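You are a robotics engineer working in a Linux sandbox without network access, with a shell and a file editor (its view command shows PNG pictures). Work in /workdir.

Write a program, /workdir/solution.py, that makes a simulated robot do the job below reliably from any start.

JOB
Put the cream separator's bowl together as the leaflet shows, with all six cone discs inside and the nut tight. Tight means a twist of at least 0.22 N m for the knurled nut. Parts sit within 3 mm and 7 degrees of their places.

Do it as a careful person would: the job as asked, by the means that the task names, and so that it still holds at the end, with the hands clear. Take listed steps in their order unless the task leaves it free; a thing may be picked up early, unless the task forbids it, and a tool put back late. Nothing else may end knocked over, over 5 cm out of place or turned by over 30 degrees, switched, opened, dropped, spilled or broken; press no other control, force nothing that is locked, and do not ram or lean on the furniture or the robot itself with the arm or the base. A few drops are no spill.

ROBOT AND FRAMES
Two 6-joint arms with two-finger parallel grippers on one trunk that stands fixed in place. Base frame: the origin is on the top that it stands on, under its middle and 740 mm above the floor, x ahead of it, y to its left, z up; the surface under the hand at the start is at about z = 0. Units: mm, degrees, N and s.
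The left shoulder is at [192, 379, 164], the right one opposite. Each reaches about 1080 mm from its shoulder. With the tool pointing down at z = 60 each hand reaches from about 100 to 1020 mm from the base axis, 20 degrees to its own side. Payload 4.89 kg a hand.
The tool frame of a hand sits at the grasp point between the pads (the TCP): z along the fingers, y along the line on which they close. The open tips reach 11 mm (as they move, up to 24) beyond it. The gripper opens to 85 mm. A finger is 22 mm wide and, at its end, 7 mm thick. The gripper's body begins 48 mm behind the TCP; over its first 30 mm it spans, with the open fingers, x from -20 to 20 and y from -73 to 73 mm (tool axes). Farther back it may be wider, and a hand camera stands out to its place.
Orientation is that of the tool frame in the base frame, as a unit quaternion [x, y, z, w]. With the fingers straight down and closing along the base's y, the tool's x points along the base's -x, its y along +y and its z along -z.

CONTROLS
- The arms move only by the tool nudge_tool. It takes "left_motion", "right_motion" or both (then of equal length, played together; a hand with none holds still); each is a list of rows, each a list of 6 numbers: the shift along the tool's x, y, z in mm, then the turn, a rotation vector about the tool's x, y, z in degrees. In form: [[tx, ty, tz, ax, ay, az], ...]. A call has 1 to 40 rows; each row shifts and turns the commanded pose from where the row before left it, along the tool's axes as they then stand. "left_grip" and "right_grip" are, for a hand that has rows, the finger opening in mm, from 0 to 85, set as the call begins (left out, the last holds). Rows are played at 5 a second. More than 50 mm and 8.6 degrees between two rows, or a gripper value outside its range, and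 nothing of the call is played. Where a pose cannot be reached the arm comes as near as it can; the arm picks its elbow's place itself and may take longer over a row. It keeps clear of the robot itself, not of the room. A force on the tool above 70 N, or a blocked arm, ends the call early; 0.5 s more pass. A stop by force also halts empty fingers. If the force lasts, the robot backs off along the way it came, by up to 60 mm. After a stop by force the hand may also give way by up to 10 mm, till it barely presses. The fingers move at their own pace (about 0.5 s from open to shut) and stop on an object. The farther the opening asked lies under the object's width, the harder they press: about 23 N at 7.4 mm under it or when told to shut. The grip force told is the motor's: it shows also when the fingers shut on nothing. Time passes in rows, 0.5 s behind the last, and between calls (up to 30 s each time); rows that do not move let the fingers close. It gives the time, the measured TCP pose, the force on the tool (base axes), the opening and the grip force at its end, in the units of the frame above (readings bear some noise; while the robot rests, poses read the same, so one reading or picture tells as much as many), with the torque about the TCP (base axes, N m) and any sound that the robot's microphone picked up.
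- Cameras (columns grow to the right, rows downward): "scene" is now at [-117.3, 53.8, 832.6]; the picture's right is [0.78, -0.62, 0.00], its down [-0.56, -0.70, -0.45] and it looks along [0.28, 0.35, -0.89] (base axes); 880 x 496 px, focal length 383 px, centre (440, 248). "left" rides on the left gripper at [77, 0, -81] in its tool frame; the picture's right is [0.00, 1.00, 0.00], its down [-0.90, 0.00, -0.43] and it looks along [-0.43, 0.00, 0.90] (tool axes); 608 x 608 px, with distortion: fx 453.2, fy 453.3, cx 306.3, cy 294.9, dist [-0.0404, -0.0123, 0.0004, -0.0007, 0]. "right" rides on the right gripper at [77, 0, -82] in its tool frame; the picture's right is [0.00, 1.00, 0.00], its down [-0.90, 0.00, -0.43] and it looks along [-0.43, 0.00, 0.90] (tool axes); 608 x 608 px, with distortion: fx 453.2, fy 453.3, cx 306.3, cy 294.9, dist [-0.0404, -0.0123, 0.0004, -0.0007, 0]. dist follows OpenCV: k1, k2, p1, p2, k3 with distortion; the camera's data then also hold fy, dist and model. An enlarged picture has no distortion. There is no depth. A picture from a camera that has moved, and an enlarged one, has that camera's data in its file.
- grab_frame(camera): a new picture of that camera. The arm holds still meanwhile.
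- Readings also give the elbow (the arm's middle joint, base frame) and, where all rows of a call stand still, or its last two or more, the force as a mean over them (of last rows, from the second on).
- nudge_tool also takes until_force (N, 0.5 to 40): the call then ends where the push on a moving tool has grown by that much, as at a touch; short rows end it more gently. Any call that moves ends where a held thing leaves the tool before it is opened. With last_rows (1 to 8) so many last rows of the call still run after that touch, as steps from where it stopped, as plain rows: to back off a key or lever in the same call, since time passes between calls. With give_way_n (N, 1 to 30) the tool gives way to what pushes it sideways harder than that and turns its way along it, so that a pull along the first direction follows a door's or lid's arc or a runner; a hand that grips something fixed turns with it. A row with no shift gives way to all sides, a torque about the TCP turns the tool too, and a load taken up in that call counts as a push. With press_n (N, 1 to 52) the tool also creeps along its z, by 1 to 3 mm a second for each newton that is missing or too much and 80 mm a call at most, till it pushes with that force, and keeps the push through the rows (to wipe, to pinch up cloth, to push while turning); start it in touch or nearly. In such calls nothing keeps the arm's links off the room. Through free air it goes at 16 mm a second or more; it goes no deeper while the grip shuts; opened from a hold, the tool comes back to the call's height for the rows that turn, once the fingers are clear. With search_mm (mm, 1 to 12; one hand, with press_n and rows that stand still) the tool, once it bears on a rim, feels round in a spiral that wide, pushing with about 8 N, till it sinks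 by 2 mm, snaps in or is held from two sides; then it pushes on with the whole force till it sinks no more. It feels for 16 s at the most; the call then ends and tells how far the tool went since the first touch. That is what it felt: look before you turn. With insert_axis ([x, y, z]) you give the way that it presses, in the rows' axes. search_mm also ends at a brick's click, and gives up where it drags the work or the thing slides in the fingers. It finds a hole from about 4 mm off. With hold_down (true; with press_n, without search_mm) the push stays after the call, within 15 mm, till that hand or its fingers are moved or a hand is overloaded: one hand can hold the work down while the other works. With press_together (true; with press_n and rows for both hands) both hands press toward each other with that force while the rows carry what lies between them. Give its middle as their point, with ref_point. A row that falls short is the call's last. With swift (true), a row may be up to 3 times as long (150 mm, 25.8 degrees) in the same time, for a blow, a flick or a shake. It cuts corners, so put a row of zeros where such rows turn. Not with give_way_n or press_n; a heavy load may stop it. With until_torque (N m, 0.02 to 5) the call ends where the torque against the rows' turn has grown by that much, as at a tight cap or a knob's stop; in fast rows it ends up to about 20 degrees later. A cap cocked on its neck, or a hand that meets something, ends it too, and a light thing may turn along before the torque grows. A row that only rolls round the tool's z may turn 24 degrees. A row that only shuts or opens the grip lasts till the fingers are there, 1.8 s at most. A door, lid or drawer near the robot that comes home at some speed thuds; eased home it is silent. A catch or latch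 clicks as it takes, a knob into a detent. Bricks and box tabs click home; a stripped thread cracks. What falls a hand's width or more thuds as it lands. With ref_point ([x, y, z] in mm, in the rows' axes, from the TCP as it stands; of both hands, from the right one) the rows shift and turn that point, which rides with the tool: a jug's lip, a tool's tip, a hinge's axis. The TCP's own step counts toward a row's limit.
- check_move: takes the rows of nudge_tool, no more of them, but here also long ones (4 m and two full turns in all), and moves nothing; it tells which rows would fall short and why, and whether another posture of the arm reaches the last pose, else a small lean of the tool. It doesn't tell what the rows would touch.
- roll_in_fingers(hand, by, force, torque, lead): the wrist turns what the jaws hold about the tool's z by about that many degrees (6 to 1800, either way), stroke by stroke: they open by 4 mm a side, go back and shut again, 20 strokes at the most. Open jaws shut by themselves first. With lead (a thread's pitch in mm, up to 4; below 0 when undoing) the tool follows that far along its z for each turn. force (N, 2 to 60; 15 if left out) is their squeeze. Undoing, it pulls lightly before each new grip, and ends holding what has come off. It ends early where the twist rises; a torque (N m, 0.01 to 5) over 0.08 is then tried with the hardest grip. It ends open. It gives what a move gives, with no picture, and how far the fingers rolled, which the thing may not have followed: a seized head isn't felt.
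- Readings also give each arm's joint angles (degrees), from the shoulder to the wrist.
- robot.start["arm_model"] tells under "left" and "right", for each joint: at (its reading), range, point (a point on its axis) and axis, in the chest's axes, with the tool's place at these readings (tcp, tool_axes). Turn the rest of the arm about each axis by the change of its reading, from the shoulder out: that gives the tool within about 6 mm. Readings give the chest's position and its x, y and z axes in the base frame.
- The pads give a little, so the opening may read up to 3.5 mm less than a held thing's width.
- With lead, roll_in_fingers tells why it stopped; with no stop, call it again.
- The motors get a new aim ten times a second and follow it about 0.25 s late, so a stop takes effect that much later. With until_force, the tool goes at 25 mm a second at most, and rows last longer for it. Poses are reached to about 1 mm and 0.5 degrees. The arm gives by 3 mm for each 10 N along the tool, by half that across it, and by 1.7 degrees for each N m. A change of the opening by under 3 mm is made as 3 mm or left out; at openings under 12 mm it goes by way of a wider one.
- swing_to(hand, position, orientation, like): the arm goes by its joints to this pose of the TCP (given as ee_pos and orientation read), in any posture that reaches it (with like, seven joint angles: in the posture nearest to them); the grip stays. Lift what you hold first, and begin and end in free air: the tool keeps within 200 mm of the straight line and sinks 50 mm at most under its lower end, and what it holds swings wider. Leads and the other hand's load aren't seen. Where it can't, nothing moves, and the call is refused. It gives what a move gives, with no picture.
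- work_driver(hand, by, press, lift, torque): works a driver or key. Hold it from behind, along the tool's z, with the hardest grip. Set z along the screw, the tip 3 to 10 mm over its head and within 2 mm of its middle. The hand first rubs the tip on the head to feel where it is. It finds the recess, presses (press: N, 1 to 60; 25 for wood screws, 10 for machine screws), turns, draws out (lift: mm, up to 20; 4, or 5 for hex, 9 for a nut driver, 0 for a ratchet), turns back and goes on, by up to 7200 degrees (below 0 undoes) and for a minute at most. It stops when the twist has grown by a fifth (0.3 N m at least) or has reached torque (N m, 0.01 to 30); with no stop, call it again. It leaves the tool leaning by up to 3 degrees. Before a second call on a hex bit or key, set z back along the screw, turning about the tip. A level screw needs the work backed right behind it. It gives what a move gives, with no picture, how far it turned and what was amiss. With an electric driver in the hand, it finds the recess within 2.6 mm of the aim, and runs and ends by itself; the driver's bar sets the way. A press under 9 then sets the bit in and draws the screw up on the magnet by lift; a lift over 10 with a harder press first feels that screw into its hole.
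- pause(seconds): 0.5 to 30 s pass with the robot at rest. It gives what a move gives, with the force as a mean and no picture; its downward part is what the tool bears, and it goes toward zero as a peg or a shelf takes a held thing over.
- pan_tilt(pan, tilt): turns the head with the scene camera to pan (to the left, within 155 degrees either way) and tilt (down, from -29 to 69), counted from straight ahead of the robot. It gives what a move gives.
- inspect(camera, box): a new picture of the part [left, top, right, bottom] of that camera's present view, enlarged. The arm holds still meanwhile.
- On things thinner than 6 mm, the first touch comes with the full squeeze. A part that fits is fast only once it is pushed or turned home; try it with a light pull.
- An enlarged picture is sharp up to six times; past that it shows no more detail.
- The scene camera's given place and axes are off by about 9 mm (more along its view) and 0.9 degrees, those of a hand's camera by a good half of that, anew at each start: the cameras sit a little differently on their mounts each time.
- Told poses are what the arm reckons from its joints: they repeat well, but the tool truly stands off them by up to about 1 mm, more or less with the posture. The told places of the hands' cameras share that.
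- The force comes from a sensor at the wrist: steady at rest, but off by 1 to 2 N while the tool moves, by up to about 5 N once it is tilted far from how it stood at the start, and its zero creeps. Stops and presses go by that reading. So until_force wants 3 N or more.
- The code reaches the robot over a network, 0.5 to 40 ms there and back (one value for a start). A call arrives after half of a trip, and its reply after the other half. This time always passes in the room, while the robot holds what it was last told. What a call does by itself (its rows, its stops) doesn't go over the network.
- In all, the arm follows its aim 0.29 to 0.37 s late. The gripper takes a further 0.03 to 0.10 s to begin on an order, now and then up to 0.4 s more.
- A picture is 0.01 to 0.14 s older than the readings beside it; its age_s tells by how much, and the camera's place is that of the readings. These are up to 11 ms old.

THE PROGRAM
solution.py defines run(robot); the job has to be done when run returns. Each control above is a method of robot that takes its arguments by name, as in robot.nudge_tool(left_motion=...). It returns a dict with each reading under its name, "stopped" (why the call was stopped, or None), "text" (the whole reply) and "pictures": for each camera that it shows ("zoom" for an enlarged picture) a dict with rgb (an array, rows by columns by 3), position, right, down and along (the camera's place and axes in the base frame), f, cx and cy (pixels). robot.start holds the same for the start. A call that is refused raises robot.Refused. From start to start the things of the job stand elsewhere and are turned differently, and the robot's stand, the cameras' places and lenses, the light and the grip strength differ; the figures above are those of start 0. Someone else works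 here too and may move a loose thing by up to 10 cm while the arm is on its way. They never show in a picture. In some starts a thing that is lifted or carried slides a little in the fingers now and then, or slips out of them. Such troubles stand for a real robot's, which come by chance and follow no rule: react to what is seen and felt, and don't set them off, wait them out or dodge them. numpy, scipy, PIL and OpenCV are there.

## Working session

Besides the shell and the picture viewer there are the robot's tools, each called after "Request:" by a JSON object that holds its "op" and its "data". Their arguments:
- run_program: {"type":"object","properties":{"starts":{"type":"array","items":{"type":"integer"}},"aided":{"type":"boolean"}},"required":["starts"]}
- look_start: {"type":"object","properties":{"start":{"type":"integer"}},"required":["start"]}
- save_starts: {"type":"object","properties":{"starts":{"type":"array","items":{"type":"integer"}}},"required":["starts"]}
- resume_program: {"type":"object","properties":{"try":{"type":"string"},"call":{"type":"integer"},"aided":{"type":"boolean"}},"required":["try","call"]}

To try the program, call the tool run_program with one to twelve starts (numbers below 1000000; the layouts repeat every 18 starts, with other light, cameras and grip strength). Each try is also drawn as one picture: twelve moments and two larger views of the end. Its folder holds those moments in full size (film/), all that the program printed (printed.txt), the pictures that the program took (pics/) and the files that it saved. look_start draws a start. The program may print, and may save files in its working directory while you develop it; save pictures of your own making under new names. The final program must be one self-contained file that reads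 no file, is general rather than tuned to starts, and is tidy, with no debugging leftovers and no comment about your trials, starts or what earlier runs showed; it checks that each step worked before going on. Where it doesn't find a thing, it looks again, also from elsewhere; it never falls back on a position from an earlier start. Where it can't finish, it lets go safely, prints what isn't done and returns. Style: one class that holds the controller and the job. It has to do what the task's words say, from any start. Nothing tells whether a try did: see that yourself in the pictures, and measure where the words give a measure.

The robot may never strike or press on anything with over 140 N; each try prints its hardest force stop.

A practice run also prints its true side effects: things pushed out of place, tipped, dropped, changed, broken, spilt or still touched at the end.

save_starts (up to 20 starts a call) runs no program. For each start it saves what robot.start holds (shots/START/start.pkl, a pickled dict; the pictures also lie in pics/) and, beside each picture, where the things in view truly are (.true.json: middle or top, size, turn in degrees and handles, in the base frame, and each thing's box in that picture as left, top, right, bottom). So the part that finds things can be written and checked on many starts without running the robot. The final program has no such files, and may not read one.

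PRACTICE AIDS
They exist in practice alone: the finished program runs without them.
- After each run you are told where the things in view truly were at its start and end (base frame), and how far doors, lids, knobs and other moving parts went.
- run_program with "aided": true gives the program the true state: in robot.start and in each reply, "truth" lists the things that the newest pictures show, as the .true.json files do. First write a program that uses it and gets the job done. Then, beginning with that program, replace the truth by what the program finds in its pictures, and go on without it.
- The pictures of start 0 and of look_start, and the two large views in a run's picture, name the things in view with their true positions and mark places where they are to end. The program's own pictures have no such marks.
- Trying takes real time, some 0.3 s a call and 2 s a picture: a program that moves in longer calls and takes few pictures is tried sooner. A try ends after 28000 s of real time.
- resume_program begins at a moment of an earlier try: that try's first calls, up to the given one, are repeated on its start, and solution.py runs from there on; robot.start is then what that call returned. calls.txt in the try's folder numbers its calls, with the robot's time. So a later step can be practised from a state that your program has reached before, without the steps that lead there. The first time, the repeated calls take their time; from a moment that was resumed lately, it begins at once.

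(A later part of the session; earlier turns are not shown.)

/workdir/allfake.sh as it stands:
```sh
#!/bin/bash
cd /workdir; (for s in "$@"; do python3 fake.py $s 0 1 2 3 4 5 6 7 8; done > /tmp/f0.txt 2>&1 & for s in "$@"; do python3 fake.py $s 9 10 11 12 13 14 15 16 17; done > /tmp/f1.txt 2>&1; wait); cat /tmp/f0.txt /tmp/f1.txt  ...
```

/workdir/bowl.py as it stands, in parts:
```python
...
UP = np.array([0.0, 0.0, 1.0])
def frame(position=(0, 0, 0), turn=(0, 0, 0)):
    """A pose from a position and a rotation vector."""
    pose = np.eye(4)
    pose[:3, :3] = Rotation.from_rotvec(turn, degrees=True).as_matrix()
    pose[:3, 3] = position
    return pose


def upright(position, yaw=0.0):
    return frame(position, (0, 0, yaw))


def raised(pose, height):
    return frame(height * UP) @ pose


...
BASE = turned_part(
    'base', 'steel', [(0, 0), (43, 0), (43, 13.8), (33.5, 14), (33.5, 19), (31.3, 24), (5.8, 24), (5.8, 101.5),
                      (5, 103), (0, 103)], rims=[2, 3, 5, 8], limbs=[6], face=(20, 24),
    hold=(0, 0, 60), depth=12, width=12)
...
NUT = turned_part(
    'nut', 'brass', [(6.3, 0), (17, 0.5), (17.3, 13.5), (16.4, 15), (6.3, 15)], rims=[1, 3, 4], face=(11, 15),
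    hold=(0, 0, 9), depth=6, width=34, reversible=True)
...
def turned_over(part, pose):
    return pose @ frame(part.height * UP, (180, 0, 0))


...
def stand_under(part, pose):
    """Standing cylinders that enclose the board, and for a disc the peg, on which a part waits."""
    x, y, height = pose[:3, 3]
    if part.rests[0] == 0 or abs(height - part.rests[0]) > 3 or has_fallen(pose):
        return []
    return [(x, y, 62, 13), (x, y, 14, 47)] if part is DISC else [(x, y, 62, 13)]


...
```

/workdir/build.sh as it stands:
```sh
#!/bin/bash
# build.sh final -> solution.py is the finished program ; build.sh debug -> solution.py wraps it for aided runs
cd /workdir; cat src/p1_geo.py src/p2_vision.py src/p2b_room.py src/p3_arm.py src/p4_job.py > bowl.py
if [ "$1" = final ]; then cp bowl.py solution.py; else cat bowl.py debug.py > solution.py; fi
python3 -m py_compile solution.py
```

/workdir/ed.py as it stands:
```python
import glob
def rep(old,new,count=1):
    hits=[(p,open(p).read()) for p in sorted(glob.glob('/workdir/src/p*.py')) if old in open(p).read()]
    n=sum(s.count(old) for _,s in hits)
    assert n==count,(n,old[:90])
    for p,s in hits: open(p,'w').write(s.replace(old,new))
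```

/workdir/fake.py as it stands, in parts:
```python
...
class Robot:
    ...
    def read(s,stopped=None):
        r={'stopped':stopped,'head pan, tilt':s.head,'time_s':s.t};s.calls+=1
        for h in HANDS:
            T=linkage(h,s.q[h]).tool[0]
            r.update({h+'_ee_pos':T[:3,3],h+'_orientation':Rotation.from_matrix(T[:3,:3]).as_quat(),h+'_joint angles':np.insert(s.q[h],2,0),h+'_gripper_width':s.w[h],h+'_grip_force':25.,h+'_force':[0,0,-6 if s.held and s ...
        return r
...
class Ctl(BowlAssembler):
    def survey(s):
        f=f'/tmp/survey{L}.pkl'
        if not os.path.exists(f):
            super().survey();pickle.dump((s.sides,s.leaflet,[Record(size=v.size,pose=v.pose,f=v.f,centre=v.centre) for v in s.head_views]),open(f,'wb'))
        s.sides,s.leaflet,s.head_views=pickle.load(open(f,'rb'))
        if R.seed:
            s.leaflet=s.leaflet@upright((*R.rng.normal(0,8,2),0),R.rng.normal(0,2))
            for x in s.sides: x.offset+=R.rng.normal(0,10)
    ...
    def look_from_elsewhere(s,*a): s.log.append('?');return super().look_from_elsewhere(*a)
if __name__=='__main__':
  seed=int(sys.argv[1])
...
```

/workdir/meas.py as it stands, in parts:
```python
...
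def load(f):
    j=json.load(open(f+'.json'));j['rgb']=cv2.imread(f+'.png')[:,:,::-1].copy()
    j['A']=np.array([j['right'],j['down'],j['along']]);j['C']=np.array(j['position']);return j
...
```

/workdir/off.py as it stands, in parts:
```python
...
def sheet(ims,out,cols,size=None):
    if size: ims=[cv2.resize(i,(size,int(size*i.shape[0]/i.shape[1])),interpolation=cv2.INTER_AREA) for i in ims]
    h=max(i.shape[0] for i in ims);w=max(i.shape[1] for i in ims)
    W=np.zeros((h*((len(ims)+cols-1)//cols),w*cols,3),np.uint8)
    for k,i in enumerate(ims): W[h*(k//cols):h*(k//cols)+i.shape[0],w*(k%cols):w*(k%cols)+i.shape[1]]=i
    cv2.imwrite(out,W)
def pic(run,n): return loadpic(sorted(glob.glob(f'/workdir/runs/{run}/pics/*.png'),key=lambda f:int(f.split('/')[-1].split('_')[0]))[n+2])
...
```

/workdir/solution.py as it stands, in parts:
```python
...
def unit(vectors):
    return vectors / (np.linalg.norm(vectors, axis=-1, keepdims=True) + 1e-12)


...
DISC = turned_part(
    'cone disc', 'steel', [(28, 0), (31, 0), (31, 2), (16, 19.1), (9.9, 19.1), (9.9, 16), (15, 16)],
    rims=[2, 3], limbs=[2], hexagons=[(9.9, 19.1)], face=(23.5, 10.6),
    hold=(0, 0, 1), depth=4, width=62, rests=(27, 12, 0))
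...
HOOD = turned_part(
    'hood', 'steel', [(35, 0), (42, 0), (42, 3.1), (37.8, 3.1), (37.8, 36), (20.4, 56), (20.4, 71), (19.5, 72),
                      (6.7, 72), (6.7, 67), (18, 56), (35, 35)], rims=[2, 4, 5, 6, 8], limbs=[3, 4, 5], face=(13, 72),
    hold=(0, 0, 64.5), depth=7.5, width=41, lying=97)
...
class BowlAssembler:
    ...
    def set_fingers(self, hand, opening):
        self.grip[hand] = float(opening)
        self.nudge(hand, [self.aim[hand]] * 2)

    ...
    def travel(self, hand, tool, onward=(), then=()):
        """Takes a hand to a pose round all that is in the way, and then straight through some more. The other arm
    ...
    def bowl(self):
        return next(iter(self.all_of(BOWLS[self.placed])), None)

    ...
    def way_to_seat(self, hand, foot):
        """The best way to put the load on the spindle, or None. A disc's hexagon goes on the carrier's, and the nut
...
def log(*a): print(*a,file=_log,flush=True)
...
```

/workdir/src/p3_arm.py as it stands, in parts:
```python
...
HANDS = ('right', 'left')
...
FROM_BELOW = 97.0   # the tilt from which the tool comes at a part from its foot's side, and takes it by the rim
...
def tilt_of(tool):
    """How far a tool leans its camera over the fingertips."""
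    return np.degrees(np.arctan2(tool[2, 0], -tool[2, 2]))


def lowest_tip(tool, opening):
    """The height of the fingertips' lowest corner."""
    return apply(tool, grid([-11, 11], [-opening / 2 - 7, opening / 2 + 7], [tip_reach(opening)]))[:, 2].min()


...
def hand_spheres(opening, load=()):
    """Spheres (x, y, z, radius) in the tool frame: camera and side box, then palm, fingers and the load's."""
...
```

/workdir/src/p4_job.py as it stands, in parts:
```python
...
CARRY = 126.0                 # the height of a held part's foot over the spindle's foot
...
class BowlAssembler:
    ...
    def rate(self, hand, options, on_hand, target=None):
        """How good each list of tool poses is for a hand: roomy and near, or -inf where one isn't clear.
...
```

```bash
cd /workdir && cat > e4.py <<'E'
from ed import rep
rep('''def grip_on(part, yaw, tilt):''','''def regrips_needed(part, tilt):
    """How often a part that is taken at this tilt has to be set down and taken anew before it can be stood upright."""
    return 1 * (abs(tilt) > FROM_BELOW) + (abs(tilt) > part.lying + 57)


def grip_on(part, yaw, tilt):''')
rep('''        ratings -= (tilts != part.tilts[0]) * (100 + abs(tilts - part.tilts[0]))
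''','''        ratings -= (tilts != part.tilts[0]) * (100 + abs(tilts - part.tilts[0])) + 100 * regrips_needed(part, tilts)
''')
rep('''        if abs(tilt) <= FROM_BELOW:
''','''        if regrips_needed(part, tilt) == 0:
''')
rep("if abs(tilt) < part.lying + 58 else ((180,), 135)","if regrips_needed(part, tilt) == 1 else ((180,), 135)")
E
python3 e4.py; cat > t_nut.py <<'E'
import os;os.environ['DROP']='1'
import sys
src=open('fake.py').read().replace("if __name__=='__main__':","if False:")
exec(src)
L=int(sys.argv[1]);R=Robot(L,0);R.err=np.zeros(3);c=R.ctl=Ctl(R);c.log=[]
c.survey();c.things=[Record(part=BASE,pose=R.base.pose,score=2.)];c.fixtures=[k for o in R.obj for k in stand_under(o.part,o.pose)]
print('base',R.base.pose[:2,3])
for xy in [(260,220),(240,260),(260,260),(200,-20),(240,300),(180,300)]:
    pose=turned_over(NUT,upright((*xy,0)))
    for h in HANDS:
        out=[]
        for tilt in (135,-135):
            n=np.zeros(5,int)
            for yaw in range(0,360,10):
                g=pose@grip_on(NUT,yaw,tilt);tip=lowest_tip(g,41);rise=max(.5-1-tip,0);g=raised(g,rise)
                o=[g @ frame(-max(100, (g[2, 3] - 150) / min(g[2, 2], -0.4)) * UP),raised(g,15+28-tip-rise),g,raised(g,CARRY)]
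                ok=[np.isfinite(c.rate(h,[[x]],hand_spheres(48),upright((*xy,0)))[0]) for x in o];n+=[*ok,all(ok)]
            out.append((tilt,round(tilt_of(g)),round(rise,1),n.tolist()))
        print(xy,h,out)
E
python3 t_nut.py 5
```

```text
base [342. 220.]
(260, 220) right [(135, -45, 0, [12, 9, 4, 25, 3]), (-135, 45, 0, [10, 10, 4, 24, 2])]
(260, 220) left [(135, -45, 0, [14, 12, 2, 18, 0]), (-135, 45, 0, [17, 8, 2, 20, 0])]
(240, 260) right [(135, -45, 0, [11, 14, 3, 23, 2]), (-135, 45, 0, [9, 14, 11, 19, 2])]
(240, 260) left [(135, -45, 0, [14, 14, 1, 14, 1]), (-135, 45, 0, [19, 12, 9, 16, 8])]
(260, 260) right [(135, -45, 0, [12, 11, 6, 20, 2]), (-135, 45, 0, [10, 10, 9, 17, 3])]
(260, 260) left [(135, -45, 0, [17, 8, 0, 16, 0]), (-135, 45, 0, [20, 6, 3, 18, 2])]
(200, -20) right [(135, -45, 0, [9, 10, 6, 22, 5]), (-135, 45, 0, [16, 12, 10, 26, 9])]
(200, -20) left [(135, -45, 0, [15, 20, 12, 26, 8]), (-135, 45, 0, [18, 20, 18, 27, 15])]
(240, 300) right [(135, -45, 0, [8, 13, 4, 21, 1]), (-135, 45, 0, [6, 12, 8, 20, 2])]
(240, 300) left [(135, -45, 0, [13, 8, 1, 12, 1]), (-135, 45, 0, [19, 11, 9, 15, 9])]
(180, 300) right [(135, -45, 0, [8, 19, 4, 20, 4]), (-135, 45, 0, [7, 17, 9, 17, 4])]
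(180, 300) left [(135, -45, 0, [10, 8, 4, 11, 4]), (-135, 45, 0, [17, 11, 11, 10, 10])]
```

```bash
cd /workdir && sed -i 's/cut -c1-330/cut -c1-700/' allfake.sh && DROP=1 timeout 575 ./allfake.sh 1 > /tmp/drop1.txt 2>&1; cat > fsum.sh <<'E'
#!/bin/bash
cat /tmp/f0.txt /tmp/f1.txt | grep -v "^The bowl is\|^Not done\|slipped out of\|nut slid over" | uniq -c | sed -E 's/^ *//; s/->\[[^]]*\]/>/g; s/DROP\[[^]]*\]/!/g; s/([LR]):[a-z]+ ?/\1/g; s/ seed[0-9]+//; s/ calls [0-9]+//' | cut -c1-260
E
chmod +x fsum.sh; ./fsum.sh
```

```text
1 Step 9: the base is no longer where it was seen.
2 Step 11: neither hand can get at the nut.
1 == L0 done 11 sim 816 cpu 31 ? L!0 LL!0 R>0 LL!180 L>117 L>0 L? >0 L>0 LL!0 ? LL!90 ? L>0 R['nut[170.  46.]>@5', 'base[309. 484.]>@8']
1 Step 1: neither hand can get at the sealing ring.
1 Step 4: the base is no longer where it was seen.
1 == L1 done 11 sim 709 cpu 24 ? L!0 ? ? LL!0 LR!180 ? R>117 R>0 RR!97 R^184 >0 RR>0 L!90 ? L>0 R['base[323. 203.]>@3', 'nut[103.  57.]>@10']
1 Step 10: the hood is no longer where it was seen.
1 == L2 done 11 sim 596 cpu 16 ? R!0 RR!0 RR!180 R>117 R>0 RRR!0 RR!90 R>0 R['hood[ 323. -244.]>@1', 'hood[ 399. -217.]>@8']
1 Step 7: the top disc is no longer where it was seen.
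1 == L3 done 11 sim 700 cpu 17 ? R!0 RR!114 R>129 R^176 >0 RL!117 L^186 >0 LL!97 L^192 >0 LL!90 R>0 R['top disc[ 179. -138.]>@1', 'nut[ 81. 104.]>@1']
1 Step 1: no clear way for the left hand.
1 Step 5: the base is no longer where it was seen.
1 == L4 done 11 sim 869 cpu 78 ? ? ? ? ? R>0 R!0 RR!114 R>114 R>0 RL!180 ? L>117 L>0 LL!0 LL!180 L^178 >180 L>90 L>0 L['base[220. -20.]>@4', 'hood[ 81. 112.]>@7']
1 Step 11: the base is no longer where it was seen.
1 == L5 done 11 sim 674 cpu 23 ? R!0 ? LL!0 LR!117 ? L>0 RR!97 L>0 LL!90 ? L>0 L['hood[112.  57.]>@8', 'base[342. 220.]>@10']
1 Step 10: the base is no longer where it was seen.
1 == L6 done 11 sim 747 cpu 42 ? ? ? ? L!0 LR!114 R>0 RR!117 ? R>117 R>0 RR!97 R^194 >0 R? ^242 ^242 R>0 R!90 ? R>0 R['disc carrier[191. 380.]>@0', 'base[311. 245.]>@9']
1 Step 1: the right hand cannot get at the sealing ring.
1 == L7 done 11 sim 688 cpu 27 ? R!0 RLR!0 RR!117 R>0 RR!97 R^204 >0 RR>0 R!90 ? ? R>0 R['nut[20. 88.]>@4', 'hood[135.   9.]>@8']
2 Step 2: the right hand has no room to look.
1 Step 6: the base is no longer where it was seen.
1 == L8 done 11 sim 804 cpu 37 ? ? R>0 R!0 RR!0 RRLL!180 ? L^187 >117 L>0 LL!0 LL!180 L^178 >180 L>90 L>0 L['base[120. 120.]>@5', 'nut[278. 246.]>@8']
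1 Step 10: the base is no longer where it was seen.
1 == L9 done 11 sim 668 cpu 25 ? R!0 ? RR!0 RR!117 ? ? R>0 RR!97 R>0 RL!90 ? L>0 L['hood[223. 301.]>@7', 'base[341. 196.]>@9']
1 Step 11: the fingers missed the nut.
1 Step 11: the base is no longer where it was seen.
1 == L10 done 11 sim 640 cpu 17 ? R!0 RR!114 L^183 >0 LR!117 R^184 >0 RR!0 RR!90 R>0 R['hood[ 372. -333.]>@6', 'base[273.  19.]>@10']
1 == L11 done 11 sim 665 cpu 21 R!0 RR!114 ? R>0 RL!117 ? R>0 RR!97 R^185 >0 RR!90 ? R>0 R['hood[257. -69.]>@1', 'disc carrier[450. 200.]>@1']
1 Step 1: the base is no longer where it was seen.
4 Step 10: the fingers shut on 0 mm, not on the hood.
1 Step 10: the base is no longer where it was seen.
1 == L12 done 11 sim 919 cpu 51 R!0 R? ^241 ^241 R!0 R>0 >0 R!117 R>0 RR!97 RRRRR^180 >0 RR!180 ? R^178 >180 R>90 R>0 R['base[290. 284.]>@0', 'base[230. 345.]>@9']
1 Step 1: the base is no longer where it was seen.
1 == L13 done 11 sim 627 cpu 16 ? R!0 RR!0 RL!180 L>117 L^186 >0 LL!0 LL!90 L>0 L['base[171. 162.]>@0', 'hood[ 299. -203.]>@0']
1 Step 1: the right hand cannot get at the sealing ring.
1 Step 1: the base is no longer where it was seen.
1 == L14 done 11 sim 686 cpu 43 ? R!0 RR? ^335 ^335 L!0 LL!117 ? L>117 L^175 >0 LL!97 L^185 >0 LL>0 L!90 ? L>0 L['base[315. 231.]>@0', 'hood[230. -44.]>@8']
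1 Step 1: the right hand cannot get at the sealing ring.
1 Step 9: the base is no longer where it was seen.
1 == L15 done 11 sim 680 cpu 26 ? R!0 RRL!114 L^183 >0 LL!117 L>0 L? ^441 ^441 L!0 LL>0 L!90 L>0 L['hood[193. 296.]>@7', 'base[324. 227.]>@8']
1 Step 1: the right hand cannot get at the sealing ring.
1 Step 1: the base is no longer where it was seen.
1 == L16 done 11 sim 754 cpu 35 ? ? ? R!0 RL? ^686 ^686 L>0 R!114 R>114 R>0 RL!117 L^190 >0 LL!0 ? LR!90 ? R>0 R['base[232. 420.]>@0', 'hood[181. -74.]>@8']
1 Step 1: the base is no longer where it was seen.
1 == L17 done 11 sim 876 cpu 55 ? ? R!0 LR!114 R>0 RR>0 L!180 ? L^184 >117 L>0 RR!97 R>0 RL!180 R^178 >180 R>105 L>0 L>0 R['base[157. 283.]>@0', 'hood[131. -62.]>@8']
```

```bash
cd /workdir && cat > exp3.py <<'E'
class Dbg(Dbg):
    dropped=()
    def thread_on(s,hand,foot):
        part=s.load.part
        if part is DISC or part is HOOD or part.name in s.dropped: return super().thread_on(hand,foot)
        rng=np.random.default_rng(int(abs(s.bowl.pose[0,3])*1000)+s.done);s.dropped+=(part.name,)
        way=s.way_to_seat(hand,foot);back=unit(way[0][:3,3]-way[1][:3,3]);mode=rng.random()
        if part is NUT and rng.random()<.5:
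            s.load.pose=turned_over(NUT,s.load.pose)
            raise RuntimeError('EXPERIMENT nut believed flipped')
        off=rng.uniform(8,part.radius+4) if mode<.5 else rng.uniform(part.radius+6,110)
        s.travel(hand,frame(off*back)@way[1]);log('EXP drop',part.name,off)
        s.set_fingers(hand,part.width+14);s.set_fingers(hand,0)
E
./build.sh debug && cat exp3.py >> solution.py
```

```text
(no output)
```

Request:
{"op": "run_program", "data": {"starts": [290,291,292,293,294,295,296,297], "aided": true}}

```text
start 290: the program ran to its end; ended at 1018 s after 358 calls; force stops 0; side effects: none; picture: runs/033_start290/film.png
truly, at the start (base frame, mm): separator bowl base middle [108.0, 95.0, 52.0], turned 65.0 degrees; cone disc middle [224.0, 164.0, 36.0], turned -90.0 degrees; cone disc middle [224.0, 260.0, 36.0], turned -79.0 degrees; cone disc middle [320.0, 164.0, 36.0], turned -57.0 degrees; cone disc middle [320.0, 260.0, 36.0], turned -46.0 degrees; cone disc middle [320.0, 356.0, 36.0], turned -35.0 degrees; disc carrier middle [343.0, 71.0, 25.0], turned 173.0 degrees; top disc middle [169.0, -68.0, 17.0], turned 176.0 degrees; sealing ring middle [340.0, -90.0, 17.0], turned -90.0 degrees; bowl hood middle [323.0, -244.0, 36.0], turned -3.0 degrees; knurled nut middle [226.0, 63.0, 8.0], turned -47.0 degrees; leaflet middle [588.0, 76.0, 133.0], turned -77.0 degrees
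truly, at the end (base frame, mm): separator bowl base middle [108.0, 95.0, 52.0], turned 65.0 degrees; cone disc middle [224.0, 164.0, 36.0], turned -90.0 degrees; cone disc middle [224.0, 260.0, 36.0], turned -79.0 degrees; cone disc middle [224.0, 356.0, 36.0], turned -68.0 degrees; cone disc middle [320.0, 164.0, 36.0], turned -57.0 degrees; cone disc middle [320.0, 260.0, 36.0], turned -46.0 degrees; cone disc middle [320.0, 356.0, 36.0], turned -35.0 degrees; disc carrier middle [237.0, 60.0, 27.0], turned -106.0 degrees; top disc middle [169.0, -68.0, 17.0], turned 176.0 degrees; sealing ring middle [109.0, 96.0, 17.0], turned -60.0 degrees; bowl hood middle [323.0, -244.0, 36.0], turned -3.0 degrees; knurled nut middle [229.0, 62.0, 8.0], turned -52.0 degrees
[call 40] Step 1: the sealing ring slipped out of the fingers.
[call 70] Step 2: the disc carrier slipped out of the fingers.
[call 79] Step 2: the disc carrier is not on the spindle.
[call 106] Step 2: the left hand fell short.
[call 128] Step 2: the left hand fell short.
[call 147] Step 2: no clear way for the right hand.
[call 183] Step 2: no clear way for the right hand.
[call 208] Step 2: no clear way for the right hand.
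[call 243] Step 2: no clear way for the right hand.
[call 260] Step 2: no clear way for the right hand.
[call 283] Step 2: the left hand fell short.
[call 330] Step 2: the left hand fell short.
[call 357] Step 2: the left hand fell short.
Not done: disc carrier, cone disc, cone disc, cone disc, cone disc, cone disc, cone disc, top disc, hood, nut
calls 358 pics 164 sim 1018.3 real 1792 cpu 455 mem 288

start 291: the program ran to its end; ended at 457 s after 165 calls; force stops 3, the hardest at 70 N; side effects: none; picture: runs/033_start291/film.png
truly, at the start (base frame, mm): separator bowl base middle [238.0, 136.0, 52.0], turned 96.0 degrees; cone disc middle [224.0, 264.0, 36.0], turned -90.0 degrees; cone disc middle [224.0, 360.0, 36.0], turned -79.0 degrees; cone disc middle [320.0, 264.0, 36.0], turned -57.0 degrees; cone disc middle [320.0, 360.0, 36.0], turned -46.0 degrees; disc carrier middle [101.0, 195.0, 25.0], turned 62.0 degrees; top disc middle [179.0, -138.0, 17.0], turned -10.0 degrees; sealing ring middle [340.0, 10.0, 17.0], turned -90.0 degrees; bowl hood middle [358.0, -210.0, 36.0], turned -169.0 degrees; knurled nut middle [82.0, 104.0, 8.0], turned 124.0 degrees; leaflet middle [589.0, 153.0, 133.0], turned -83.0 degrees
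truly, at the end (base frame, mm): separator bowl base middle [127.0, 133.0, 52.0], turned 129.0 degrees; cone disc middle [224.0, 264.0, 36.0], turned -90.0 degrees; cone disc middle [224.0, 360.0, 36.0], turned -79.0 degrees; cone disc middle [224.0, 456.0, 36.0], turned -68.0 degrees; cone disc middle [320.0, 264.0, 36.0], turned -57.0 degrees; cone disc middle [320.0, 360.0, 36.0], turned -46.0 degrees; cone disc middle [320.0, 456.0, 36.0], turned -35.0 degrees; disc carrier middle [83.0, 206.0, 25.0], turned 48.0 degrees; top disc middle [179.0, -138.0, 17.0], turned -10.0 degrees; sealing ring middle [144.0, 121.0, 19.0], turned -2.0 degrees; bowl hood middle [358.0, -210.0, 36.0], turned -169.0 degrees; knurled nut middle [77.0, 100.0, 8.0], turned 123.0 degrees
[call 45] Step 1: the sealing ring slipped out of the fingers.
[call 53] Step 1: the sealing ring is not on the spindle.
[call 58] Step 1: the right hand cannot get at the sealing ring.
[call 86] Step 1: the fingers shut on 0 mm, not on the sealing ring.
[call 97] Step 1: the fingers shut on 0 mm, not on the sealing ring.
[call 105] Step 1: the left hand was stopped in row 31 (left hand): the force on the tool passed its limit at 70 N (the readings are from after the stop); the commanded pose is now the measured one.
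[call 115] Step 1: the right hand was stopped in row 1 (right hand): the held thing left the tool; the commanded pose is now the measured one.
While backing off: the right hand was stopped in row 2 (right hand): the held thing left the tool; the commanded pose is now the measured one.
[call 122] Step 1: the left hand was stopped in row 15 (left hand): the force on the tool passed its limit at 70 N (the readings are from after the stop); the commanded pose is now the measured one.
[call 132] Step 1: the right hand fell short.
[call 143] Step 1: the left hand fell short.
While backing off: the left hand was stopped in row 3 (left hand): the held thing left the tool; the commanded pose is now the measured one.
[call 150] Step 1: the right hand was stopped in row 18 (right hand): the force on the tool passed its limit at 70 N (the readings are from after the stop); the commanded pose is now the measured one.
[call 163] Step 1: the fingers shut on 30 mm, not on the sealing ring.
Not done: sealing ring, disc carrier, cone disc, cone disc, cone disc, cone disc, cone disc, cone disc, top disc, hood, nut
calls 165 pics 52 sim 457.4 real 802 cpu 127 mem 298

start 292: the program ran to its end; ended at 1361 s after 596 calls; force stops 0; side effects: none; picture: runs/033_start292/film.png
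truly, at the start (base frame, mm): separator bowl base middle [140.0, 316.0, 52.0], turned 85.0 degrees; cone disc middle [345.0, 382.0, 36.0], turned -135.0 degrees; cone disc middle [413.0, 450.0, 36.0], turned -124.0 degrees; cone disc middle [413.0, 314.0, 36.0], turned -102.0 degrees; cone disc middle [481.0, 382.0, 36.0], turned -91.0 degrees; cone disc middle [549.0, 450.0, 36.0], turned -80.0 degrees; disc carrier middle [352.0, 157.0, 25.0], turned -45.0 degrees; top disc middle [129.0, 10.0, 17.0], turned 152.0 degrees; sealing ring middle [247.0, 118.0, 17.0], turned -133.0 degrees; bowl hood middle [81.0, 112.0, 36.0], turned 111.0 degrees; knurled nut middle [297.0, 205.0, 8.0], turned 75.0 degrees; leaflet middle [554.0, 81.0, 133.0], turned -125.0 degrees
truly, at the end (base frame, mm): separator bowl base middle [225.0, -14.0, 52.0], turned 127.0 degrees; cone disc middle [225.0, -15.0, 39.0], turned 102.0 degrees; cone disc middle [225.0, -15.0, 51.0], turned 102.0 degrees; cone disc middle [225.0, -15.0, 35.0], turned -139.0 degrees; cone disc middle [225.0, -15.0, 43.0], turned -79.0 degrees; cone disc middle [225.0, -15.0, 47.0], turned 101.0 degrees; disc carrier middle [225.0, -15.0, 49.0], turned -18.0 degrees; sealing ring middle [225.0, -15.0, 17.0], turned 118.0 degrees; bowl hood middle [226.0, -15.0, 55.0], turned -28.0 degrees; knurled nut middle [225.0, -14.0, 98.0], turned 110.0 degrees; leaflet middle [554.0, 81.0, 133.0], turned -125.0 degrees
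[call 55] Step 1: the sealing ring slipped out of the fingers.
[call 84] Step 2: the disc carrier slipped out of the fingers.
[call 251] Step 9: the top disc slipped out of the fingers.
[call 263] Step 9: the fingers shut on 0 mm, not on the top disc.
[call 269] Step 9: the top disc is no longer where it was seen.
[call 310] Step 11: EXPERIMENT nut believed flipped.
[call 374] Step 11: the nut slid over the thread, as it does when it is upside down.
[call 535] Step 11: the nut does not lie in its seat.
The bowl is together and the nut is tight.
calls 596 pics 118 sim 1360.8 real 3222 cpu 237 mem 295

start 293: the program ran to its end; ended at 400 s after 116 calls; force stops 0; side effects: none; picture: runs/033_start293/film.png
truly, at the start (base frame, mm): separator bowl base middle [342.0, 220.0, 52.0], turned -148.0 degrees; cone disc middle [345.0, 382.0, 36.0], turned -135.0 degrees; cone disc middle [413.0, 450.0, 36.0], turned -124.0 degrees; cone disc middle [481.0, 518.0, 36.0], turned -113.0 degrees; cone disc middle [413.0, 314.0, 36.0], turned -102.0 degrees; cone disc middle [481.0, 382.0, 36.0], turned -91.0 degrees; cone disc middle [549.0, 450.0, 36.0], turned -80.0 degrees; disc carrier middle [163.0, 175.0, 25.0], turned 104.0 degrees; top disc middle [79.0, 281.0, 17.0], turned -165.0 degrees; sealing ring middle [247.0, 120.0, 17.0], turned -135.0 degrees; bowl hood middle [112.0, 57.0, 36.0], turned -14.0 degrees; knurled nut middle [199.0, -31.0, 8.0], turned 160.0 degrees; leaflet middle [505.0, 40.0, 133.0], turned -130.0 degrees
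truly, at the end (base frame, mm): separator bowl base middle [328.0, 259.0, 52.0], turned -149.0 degrees; cone disc middle [345.0, 382.0, 36.0], turned -135.0 degrees; cone disc middle [413.0, 450.0, 36.0], turned -124.0 degrees; cone disc middle [481.0, 518.0, 36.0], turned -113.0 degrees; cone disc middle [413.0, 314.0, 36.0], turned -102.0 degrees; cone disc middle [481.0, 382.0, 36.0], turned -91.0 degrees; cone disc middle [549.0, 450.0, 36.0], turned -80.0 degrees; disc carrier middle [163.0, 175.0, 25.0], turned 104.0 degrees; top disc middle [79.0, 281.0, 17.0], turned -165.0 degrees; sealing ring middle [305.0, 248.0, 19.0], turned -154.0 degrees; bowl hood middle [112.0, 57.0, 36.0], turned -14.0 degrees; knurled nut middle [199.0, -31.0, 8.0], turned 160.0 degrees; leaflet middle [505.0, 40.0, 133.0], turned -130.0 degrees
[call 34] Step 1: the sealing ring slipped out of the fingers.
[call 42] Step 1: the sealing ring is not on the spindle.
[call 45] Step 1: neither hand can get at the sealing ring.
[call 72] Step 1: the fingers met something 35 mm above their hold on the sealing ring.
[call 79] Step 1: the fingers met something 41 mm above their hold on the sealing ring.
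While backing off: the left hand was stopped in row 3 (left hand): the held thing left the tool; the commanded pose is now the measured one.
[call 83] Step 1: the fingers met something 26 mm above their hold on the sealing ring.
[call 88] Step 1: the left hand was stopped in row 1 (left hand): the held thing left the tool; the commanded pose is now the measured one.
[call 93] Step 1: the fingers met something 50 mm above their hold on the sealing ring.
[call 100] Step 1: the fingers shut on 33 mm, not on the sealing ring.
[call 105] Step 1: the fingers met something 45 mm above their hold on the sealing ring.
[call 110] Step 1: the fingers shut on 0 mm, not on the sealing ring.
[call 115] Step 1: the fingers met something 50 mm above their hold on the sealing ring.
While backing off: the right hand was stopped in row 2 (right hand): the held thing left the tool; the commanded pose is now the measured one.
Not done: sealing ring, disc carrier, cone disc, cone disc, cone disc, cone disc, cone disc, cone disc, top disc, hood, nut
calls 116 pics 31 sim 399.8 real 792 cpu 184 mem 298

start 294: the program ran to its end; ended at 599 s after 270 calls; force stops 0; side effects: none; picture: runs/033_start294/film.png
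truly, at the start (base frame, mm): separator bowl base middle [311.0, 245.0, 52.0], turned -125.0 degrees; cone disc middle [345.0, 382.0, 36.0], turned -135.0 degrees; cone disc middle [413.0, 450.0, 36.0], turned -124.0 degrees; cone disc middle [481.0, 518.0, 36.0], turned -113.0 degrees; cone disc middle [413.0, 314.0, 36.0], turned -102.0 degrees; cone disc middle [481.0, 382.0, 36.0], turned -91.0 degrees; cone disc middle [549.0, 450.0, 36.0], turned -80.0 degrees; top disc middle [82.0, 257.0, 17.0], turned -166.0 degrees; sealing ring middle [247.0, 120.0, 17.0], turned -135.0 degrees; bowl hood middle [186.0, 17.0, 36.0], turned 67.0 degrees; knurled nut middle [6.0, 177.0, 8.0], turned 148.0 degrees; leaflet middle [534.0, 39.0, 133.0], turned -140.0 degrees
truly, at the end (base frame, mm): separator bowl base middle [272.0, 296.0, 52.0], turned -124.0 degrees; cone disc middle [271.0, 296.0, 39.0], turned -61.0 degrees; cone disc middle [271.0, 296.0, 43.0], turned -1.0 degrees; cone disc middle [272.0, 296.0, 55.0], turned -121.0 degrees; cone disc middle [271.0, 296.0, 35.0], turned -61.0 degrees; cone disc middle [272.0, 296.0, 47.0], turned -1.0 degrees; cone disc middle [272.0, 296.0, 51.0], turned 59.0 degrees; disc carrier middle [271.0, 296.0, 49.0], turned -61.0 degrees; top disc middle [73.0, 290.0, 21.0], turned -51.0 degrees; sealing ring middle [273.0, 297.0, 17.0], turned -34.0 degrees; bowl hood middle [186.0, 17.0, 36.0], turned 67.0 degrees; knurled nut middle [6.0, 177.0, 8.0], turned 148.0 degrees; leaflet middle [534.0, 39.0, 133.0], turned -140.0 degrees
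[call 29] Step 1: the views of the base do not agree.
[call 58] Step 1: the sealing ring slipped out of the fingers.
[call 99] Step 2: the disc carrier slipped out of the fingers.
[call 107] Step 2: the disc carrier is not on the spindle.
[call 241] Step 9: the top disc slipped out of the fingers.
[call 249] Step 9: the top disc is not on the spindle.
[call 251] Step 9: neither hand can get at the top disc.
[call 253] Step 9: neither hand can get at the top disc.
[call 255] Step 9: neither hand can get at the top disc.
[call 257] Step 9: neither hand can get at the top disc.
[call 259] Step 9: neither hand can get at the top disc.
[call 261] Step 9: neither hand can get at the top disc.
[call 263] Step 9: neither hand can get at the top disc.
[call 265] Step 9: neither hand can get at the top disc.
[call 267] Step 9: neither hand can get at the top disc.
[call 269] Step 9: neither hand can get at the top disc.
Not done: top disc, hood, nut
calls 270 pics 82 sim 598.6 real 1073 cpu 151 mem 295

start 295: the program ran to its end; ended at 1347 s after 565 calls; force stops 0; side effects: none; picture: runs/033_start295/film.png
truly, at the start (base frame, mm): separator bowl base middle [282.0, 254.0, 52.0], turned -28.0 degrees; cone disc middle [345.0, 382.0, 36.0], turned -135.0 degrees; cone disc middle [413.0, 450.0, 36.0], turned -124.0 degrees; cone disc middle [481.0, 518.0, 36.0], turned -113.0 degrees; cone disc middle [413.0, 314.0, 36.0], turned -102.0 degrees; cone disc middle [481.0, 382.0, 36.0], turned -91.0 degrees; cone disc middle [549.0, 450.0, 36.0], turned -80.0 degrees; disc carrier middle [161.0, 336.0, 25.0], turned -70.0 degrees; top disc middle [115.0, 169.0, 17.0], turned -116.0 degrees; sealing ring middle [247.0, 120.0, 17.0], turned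 -135.0 degrees; bowl hood middle [135.0, 9.0, 36.0], turned -162.0 degrees; knurled nut middle [20.0, 88.0, 8.0], turned -148.0 degrees; leaflet middle [504.0, 37.0, 133.0], turned -124.0 degrees
truly, at the end (base frame, mm): separator bowl base middle [285.0, 253.0, 52.0], turned -63.0 degrees; cone disc middle [286.0, 254.0, 47.0], turned -156.0 degrees; cone disc middle [286.0, 254.0, 55.0], turned -155.0 degrees; cone disc middle [286.0, 254.0, 43.0], turned -34.0 degrees; cone disc middle [286.0, 254.0, 51.0], turned 145.0 degrees; sealing ring middle [284.0, 252.0, 16.0], turned -91.0 degrees; bowl hood middle [285.0, 254.0, 55.0], turned 116.0 degrees; knurled nut middle [285.0, 253.0, 98.0], turned -133.0 degrees; leaflet middle [504.0, 37.0, 133.0], turned -124.0 degrees
[call 40] Step 1: the sealing ring slipped out of the fingers.
[call 72] Step 2: the disc carrier slipped out of the fingers.
[call 80] Step 2: the disc carrier is not on the spindle.
[call 239] Step 9: the top disc slipped out of the fingers.
[call 296] Step 11: the nut slipped out of the fingers.
[call 304] Step 11: the nut does not lie in its seat.
[call 307] Step 11: the nut is no longer where it was seen.
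[call 326] Step 11: the nut slid over the thread, as it does when it is upside down.
[call 372] Step 11: the nut slid over the thread, as it does when it is upside down.
[call 414] Step 11: the nut slid over the thread, as it does when it is upside down.
[call 453] Step 11: the nut met something on its way down.
The bowl is together and the nut is tight.
calls 565 pics 118 sim 1346.5 real 3122 cpu 261 mem 301

start 296: the program ran to its end; ended at 957 s after 423 calls; force stops 0; side effects: none; picture: runs/033_start296/film.png
truly, at the start (base frame, mm): separator bowl base middle [193.0, 393.0, 52.0], turned -25.0 degrees; cone disc middle [345.0, 382.0, 36.0], turned -135.0 degrees; cone disc middle [413.0, 450.0, 36.0], turned -124.0 degrees; cone disc middle [481.0, 518.0, 36.0], turned -113.0 degrees; cone disc middle [413.0, 314.0, 36.0], turned -102.0 degrees; cone disc middle [481.0, 382.0, 36.0], turned -91.0 degrees; cone disc middle [549.0, 450.0, 36.0], turned -80.0 degrees; disc carrier middle [282.0, 492.0, 25.0], turned -97.0 degrees; sealing ring middle [247.0, 120.0, 17.0], turned -135.0 degrees; knurled nut middle [278.0, 246.0, 8.0], turned -26.0 degrees; leaflet middle [588.0, 142.0, 133.0], turned -139.0 degrees
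truly, at the end (base frame, mm): separator bowl base middle [341.0, 199.0, 52.0], turned -33.0 degrees; cone disc middle [341.0, 199.0, 39.0], turned 176.0 degrees; cone disc middle [340.0, 199.0, 47.0], turned -130.0 degrees; cone disc middle [341.0, 198.0, 51.0], turned 170.0 degrees; cone disc middle [341.0, 198.0, 35.0], turned 172.0 degrees; cone disc middle [341.0, 198.0, 55.0], turned 170.0 degrees; cone disc middle [341.0, 199.0, 43.0], turned -10.0 degrees; disc carrier middle [341.0, 199.0, 49.0], turned 51.0 degrees; sealing ring middle [341.0, 199.0, 16.0], turned -178.0 degrees; bowl hood middle [340.0, 198.0, 55.0], turned -124.0 degrees; knurled nut middle [341.0, 199.0, 98.0], turned -25.0 degrees; leaflet middle [588.0, 142.0, 133.0], turned -139.0 degrees
[call 52] Step 1: the sealing ring slipped out of the fingers.
[call 90] Step 2: the disc carrier slipped out of the fingers.
[call 98] Step 2: the disc carrier is not on the spindle.
[call 251] Step 9: the top disc slipped out of the fingers.
[call 264] Step 9: the top disc slipped out of the fingers.
[call 313] Step 11: the nut slipped out of the fingers.
[call 321] Step 11: the nut does not lie in its seat.
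The bowl is together and the nut is tight.
calls 423 pics 93 sim 957.4 real 2208 cpu 183 mem 314

start 297: the program ran to its end; ended at 300 s after 124 calls; force stops 0; side effects: none; picture: runs/033_start297/film.png
truly, at the start (base frame, mm): separator bowl base middle [341.0, 196.0, 52.0], turned -112.0 degrees; cone disc middle [345.0, 382.0, 36.0], turned -135.0 degrees; cone disc middle [413.0, 450.0, 36.0], turned -124.0 degrees; cone disc middle [481.0, 518.0, 36.0], turned -113.0 degrees; cone disc middle [413.0, 314.0, 36.0], turned -102.0 degrees; cone disc middle [481.0, 382.0, 36.0], turned -91.0 degrees; cone disc middle [549.0, 450.0, 36.0], turned -80.0 degrees; disc carrier middle [114.0, 157.0, 25.0], turned -35.0 degrees; top disc middle [15.0, 216.0, 17.0], turned 37.0 degrees; sealing ring middle [247.0, 120.0, 17.0], turned -135.0 degrees; bowl hood middle [223.0, 301.0, 36.0], turned -151.0 degrees; knurled nut middle [101.0, 49.0, 8.0], turned -157.0 degrees; leaflet middle [562.0, 82.0, 133.0], turned -131.0 degrees
truly, at the end (base frame, mm): separator bowl base middle [341.0, 196.0, 52.0], turned -112.0 degrees; cone disc middle [345.0, 382.0, 36.0], turned -135.0 degrees; cone disc middle [413.0, 450.0, 36.0], turned -124.0 degrees; cone disc middle [481.0, 518.0, 36.0], turned -113.0 degrees; cone disc middle [413.0, 314.0, 36.0], turned -102.0 degrees; cone disc middle [481.0, 382.0, 36.0], turned -91.0 degrees; cone disc middle [549.0, 450.0, 36.0], turned -80.0 degrees; disc carrier middle [114.0, 157.0, 25.0], turned -35.0 degrees; top disc middle [15.0, 216.0, 17.0], turned 37.0 degrees; sealing ring middle [313.0, 181.0, 35.0], turned -83.0 degrees; bowl hood middle [223.0, 301.0, 36.0], turned -151.0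 degrees; knurled nut middle [101.0, 49.0, 8.0], turned -157.0 degrees; leaflet middle [562.0, 82.0, 133.0], turned -131.0 degrees
[call 40] Step 1: the sealing ring slipped out of the fingers.
[call 48] Step 1: the sealing ring is not on the spindle.
[call 52] Step 1: the sealing ring is no longer where it was seen.
[call 73] Step 1: the sealing ring is no longer where it was seen.
[call 79] Step 1: the sealing ring is no longer where it was seen.
[call 87] Step 1: the sealing ring is no longer where it was seen.
[call 102] Step 1: the sealing ring is no longer where it was seen.
[call 107] Step 1: the sealing ring is no longer where it was seen.
[call 111] Step 1: the sealing ring is no longer where it was seen.
[call 115] Step 1: the sealing ring is no longer where it was seen.
[call 119] Step 1: the sealing ring is no longer where it was seen.
[call 123] Step 1: the sealing ring is no longer where it was seen.
Not done: sealing ring, disc carrier, cone disc, cone disc, cone disc, cone disc, cone disc, cone disc, top disc, hood, nut
calls 124 pics 52 sim 299.8 real 541 cpu 100 mem 316
```

```bash
cd /workdir; for s in 291 293 297; do echo == $s; grep -v "^      fit\|^PLAN\|^NOTE" runs/033_start$s/log.txt | awk '/EXP drop/{f=1} f' | grep -v "^  #" | cut -c1-170 | sed 's/| truth.*//' | head -32; done
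```

```text
== 291
EXP drop sealing ring 16.6744227092369
TROUBLE the sealing ring slipped out of the fingers 
STEP 1 sealing ring call 47
BOWL base [238.1 136.3   0. ] lean 0.0 yaw 0.0 | err [ 0.1  0.3 -0.5] tilt 0 
BOWL base [238.1 136.2   0. ] lean 0.0 yaw 0.0 | err [ 0.1  0.2 -0.5] tilt 0 
BOWL base [238.2 136.5   0. ] lean 0.0 yaw 0.0 | err [ 0.2  0.5 -0.5] tilt 0 
ONBOWL [('separator', 0.0, 0), ('sealing r', -6.0, 24)]
TROUBLE the sealing ring is not on the spindle 
STEP 1 sealing ring call 54
TAKE right sealing ring [226.9 134.9  14. ]
LOCATE sealing ring [228.6 124.   14. ] lean 0.0 yaw -0.5 | err [ 2.6  5.  -2.5] tilt 24 
TROUBLE the right hand cannot get at the sealing ring 
STEP 1 sealing ring call 59
TAKE left sealing ring [228.6 124.   14. ]
CALIBRATE left
LOCATE disc carrier [ 93.4 189.6   0. ] lean 0.0 yaw 2.4 | err [-7.6 -5.4 -0.5] tilt 0 dyaw 0.4
LOCATE disc carrier [104.1 187.3   0. ] lean 0.0 yaw 1.7 | err [ 3.1 -7.7 -0.5] tilt 0 dyaw -0.3
LOCATE disc carrier [106.  186.3   0. ] lean 0.0 yaw 2.4 | err [ 5.  -8.7 -0.5] tilt 0 dyaw 0.4
LOCATE disc carrier [108.3 198.7   0. ] lean 0.0 yaw 3.5 | err [ 7.3  3.7 -0.5] tilt 0 dyaw 1.5
LOCATE disc carrier [108.5 198.6   0. ] lean 0.0 yaw -2.1 | err [ 7.5  3.6 -0.5] tilt 0 dyaw -4.1
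LOCATE disc carrier [ 97.2 201.6   0. ] lean 0.0 yaw 2.0 | err [-3.8  6.6 -0.5] tilt 0 dyaw -0.0
LOCATE disc carrier [ 96.1 202.6   0. ] lean 0.0 yaw 1.7 | err [-4.9  7.6 -0.5] tilt 0 dyaw -0.3
   solve err 0.23 [100.7 194.4   0. ]
   solve err 0.24 [100.7 194.4   0. ]
MOUNT [ 4.4 -4.1 -0.1] [0.69, 0.06, -0.17]
LOCATE sealing ring [226.9 121.7  14. ] lean 0.0 yaw 1.0 | err [ 0.9  2.7 -2.5] tilt 24 
LOCATE sealing ring [226.9 120.4  16.8] lean 24.2 yaw 0.7 | err [0.3 0.6 0. ] tilt 24 
LOCATE sealing ring [225.9 120.3  17. ] lean 24.0 yaw 1.0 | err [-0.7  0.5  0.2] tilt 24 
TROUBLE the fingers shut on 0 mm, not on the sealing ring 
STEP 1 sealing ring call 88
TAKE right sealing ring [225.9 120.3  17. ]
      any sealing ring [216.5 137.2  23.7] lean 14 score 0.62
== 293
EXP drop sealing ring 13.575528538257604
TROUBLE the sealing ring slipped out of the fingers 
STEP 1 sealing ring call 36
BOWL base [342.2 221.4   0. ] lean 0.0 yaw -0.0 | err [ 0.2  1.4 -0.5] tilt 0 
BOWL base [342.  221.3   0. ] lean 0.0 yaw -0.0 | err [ 0.   1.3 -0.5] tilt 0 
BOWL base [342.1 221.2   0. ] lean 0.0 yaw -0.0 | err [ 0.1  1.2 -0.5] tilt 0 
ONBOWL [('separator', 0.0, 0), ('sealing r', -3.0, 25)]
TROUBLE the sealing ring is not on the spindle 
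STEP 1 sealing ring call 43
TROUBLE neither hand can get at the sealing ring 
STEP 1 sealing ring call 46
TAKE left sealing ring [322.7 227.3  14. ]
CALIBRATE left
LOCATE disc carrier [164.8 173.7   0. ] lean 0.0 yaw -1.0 | err [ 1.8 -1.3 -0.5] tilt 0 dyaw 15.0
LOCATE disc carrier [165.8 174.5   0. ] lean 0.0 yaw -16.6 | err [ 2.8 -0.5 -0.5] tilt 0 dyaw -0.6
LOCATE disc carrier [166.  174.5   0. ] lean 0.0 yaw -20.8 | err [ 3.  -0.5 -0.5] tilt 0 dyaw -4.8
LOCATE disc carrier [162.9 179.2   0. ] lean 0.0 yaw -31.5 | err [-0.1  4.2 -0.5] tilt 0 dyaw -15.5
LOCATE disc carrier [164.3 177.5   0. ] lean 0.0 yaw -26.1 | err [ 1.3  2.5 -0.5] tilt 0 dyaw -10.1
LOCATE disc carrier [159.7 176.2   0. ] lean 0.0 yaw -18.8 | err [-3.3  1.2 -0.5] tilt 0 dyaw -2.8
LOCATE disc carrier [160.1 176.5   0. ] lean 0.0 yaw -7.7 | err [-2.9  1.5 -0.5] tilt 0 dyaw 8.3
   solve err 0.21 [162.8 175.5  -0. ]
   solve err 0.23 [162.8 175.5  -0. ]
MOUNT [ 1.7  0.1 -6.3] [0.27, 0.0, -0.69]
LOCATE sealing ring [325.8 225.4  26.9] lean 16.4 yaw 0.5 | err [3.1 6.4 9.3] tilt 25 
LOCATE sealing ring [323.4 219.1  21.4] lean 25.8 yaw 0.8 | err [0.3 0.1 3.7] tilt 25 
LOCATE sealing ring [323.1 219.   17.3] lean 24.5 yaw -0.0 | err [ 0.1 -0.  -0.5] tilt 25 
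TROUBLE the fingers met something 35 mm above their hold on the sealing ring 
STEP 1 sealing ring call 73
TAKE left sealing ring [323.1 219.   17.3]
      any sealing ring [331.3 221.3  18.1] lean 22 score 0.90
      any sealing ring [331.2 221.2  18.4] lean 22 score 0.90
      any sealing ring [330.7 221.6  19.2] lean 24 score 0.88
== 297
EXP drop sealing ring 31.71614113656249
TROUBLE the sealing ring slipped out of the fingers 
STEP 1 sealing ring call 42
BOWL base [340.8 196.1   0. ] lean 0.0 yaw 0.0 | err [-0.2  0.1 -0.5] tilt 0 
BOWL base [340.6 196.3   0. ] lean 0.0 yaw 0.0 | err [-0.4  0.3 -0.5] tilt 0 
BOWL base [340.9 196.    0. ] lean 0.0 yaw 0.0 | err [-0.1  0.  -0.5] tilt 0 
ONBOWL [('separator', 0.0, 0)]
TROUBLE the sealing ring is not on the spindle 
STEP 1 sealing ring call 49
TAKE left sealing ring [318.3 186.8  14. ]
TROUBLE the sealing ring is no longer where it was seen 
STEP 1 sealing ring call 53
TAKE right sealing ring [318.7 187.   14. ]
CALIBRATE right
LOCATE disc carrier [111.3 155.2   0. ] lean 0.0 yaw 24.5 | err [-2.7 -1.8 -0.5] tilt 0 dyaw -0.5
LOCATE disc carrier [115.3 156.5   0. ] lean 0.0 yaw 17.0 | err [ 1.3 -0.5 -0.5] tilt 0 dyaw -8.0
LOCATE disc carrier [113.9 158.1   0. ] lean 0.0 yaw 11.0 | err [-0.1  1.1 -0.5] tilt 0 dyaw -14.0
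LOCATE disc carrier [111.9 159.    0. ] lean 0.0 yaw 19.0 | err [-2.1  2.  -0.5] tilt 0 dyaw -6.0
LOCATE disc carrier [111.1 157.2   0. ] lean 0.0 yaw 6.5 | err [-2.9  0.2 -0.5] tilt 0 dyaw -18.5
LOCATE disc carrier [110.1 156.    0. ] lean 0.0 yaw 23.4 | err [-3.9 -1.  -0.5] tilt 0 dyaw -1.6
LOCATE disc carrier [111.7 154.1   0. ] lean 0.0 yaw 33.0 | err [-2.3 -2.9 -0.5] tilt 0 dyaw 8.0
   solve err 0.30 [112.9 156.3  -0. ]
   solve err 0.29 [112.9 156.3  -0. ]
MOUNT [-0.4  0.6 -9.9] [-0.27, -0.37, 0.06]
TROUBLE the sealing ring is no longer where it was seen 
STEP 1 sealing ring call 74
TAKE left sealing ring [318.  186.5  14. ]
TROUBLE the sealing ring is no longer where it was seen 
STEP 1 sealing ring call 80
TAKE right sealing ring [317.8 186.3  14. ]
LOCATE sealing ring [320.1 185.5  30.4] lean 14.5 yaw 1.1 | err [ 7.7  4.3 -2.2] tilt 55 
TROUBLE the sealing ring is no longer where it was seen 
```

```bash
cd /workdir && python3 - <<'E'
import off,cv2,re
ims=[]
for s in (291,293,297):
    run=f'033_start{s}';L=open(f'runs/{run}/log.txt').read().split('EXP drop')[1]
    ns=[int(x) for x in re.findall(r'pic(\d+) \(\d+\) (?:left|right)',L)][:4]
    for n in ns:
        im=off.pic(run,n)['rgb'][:,:,::-1].copy();cv2.putText(im,f'{s} pic{n}',(10,40),0,1.2,(0,255,0),2);ims.append(im)
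off.sheet(ims,'/tmp/s.png',4,400)
E
```

```text
(no output)
```

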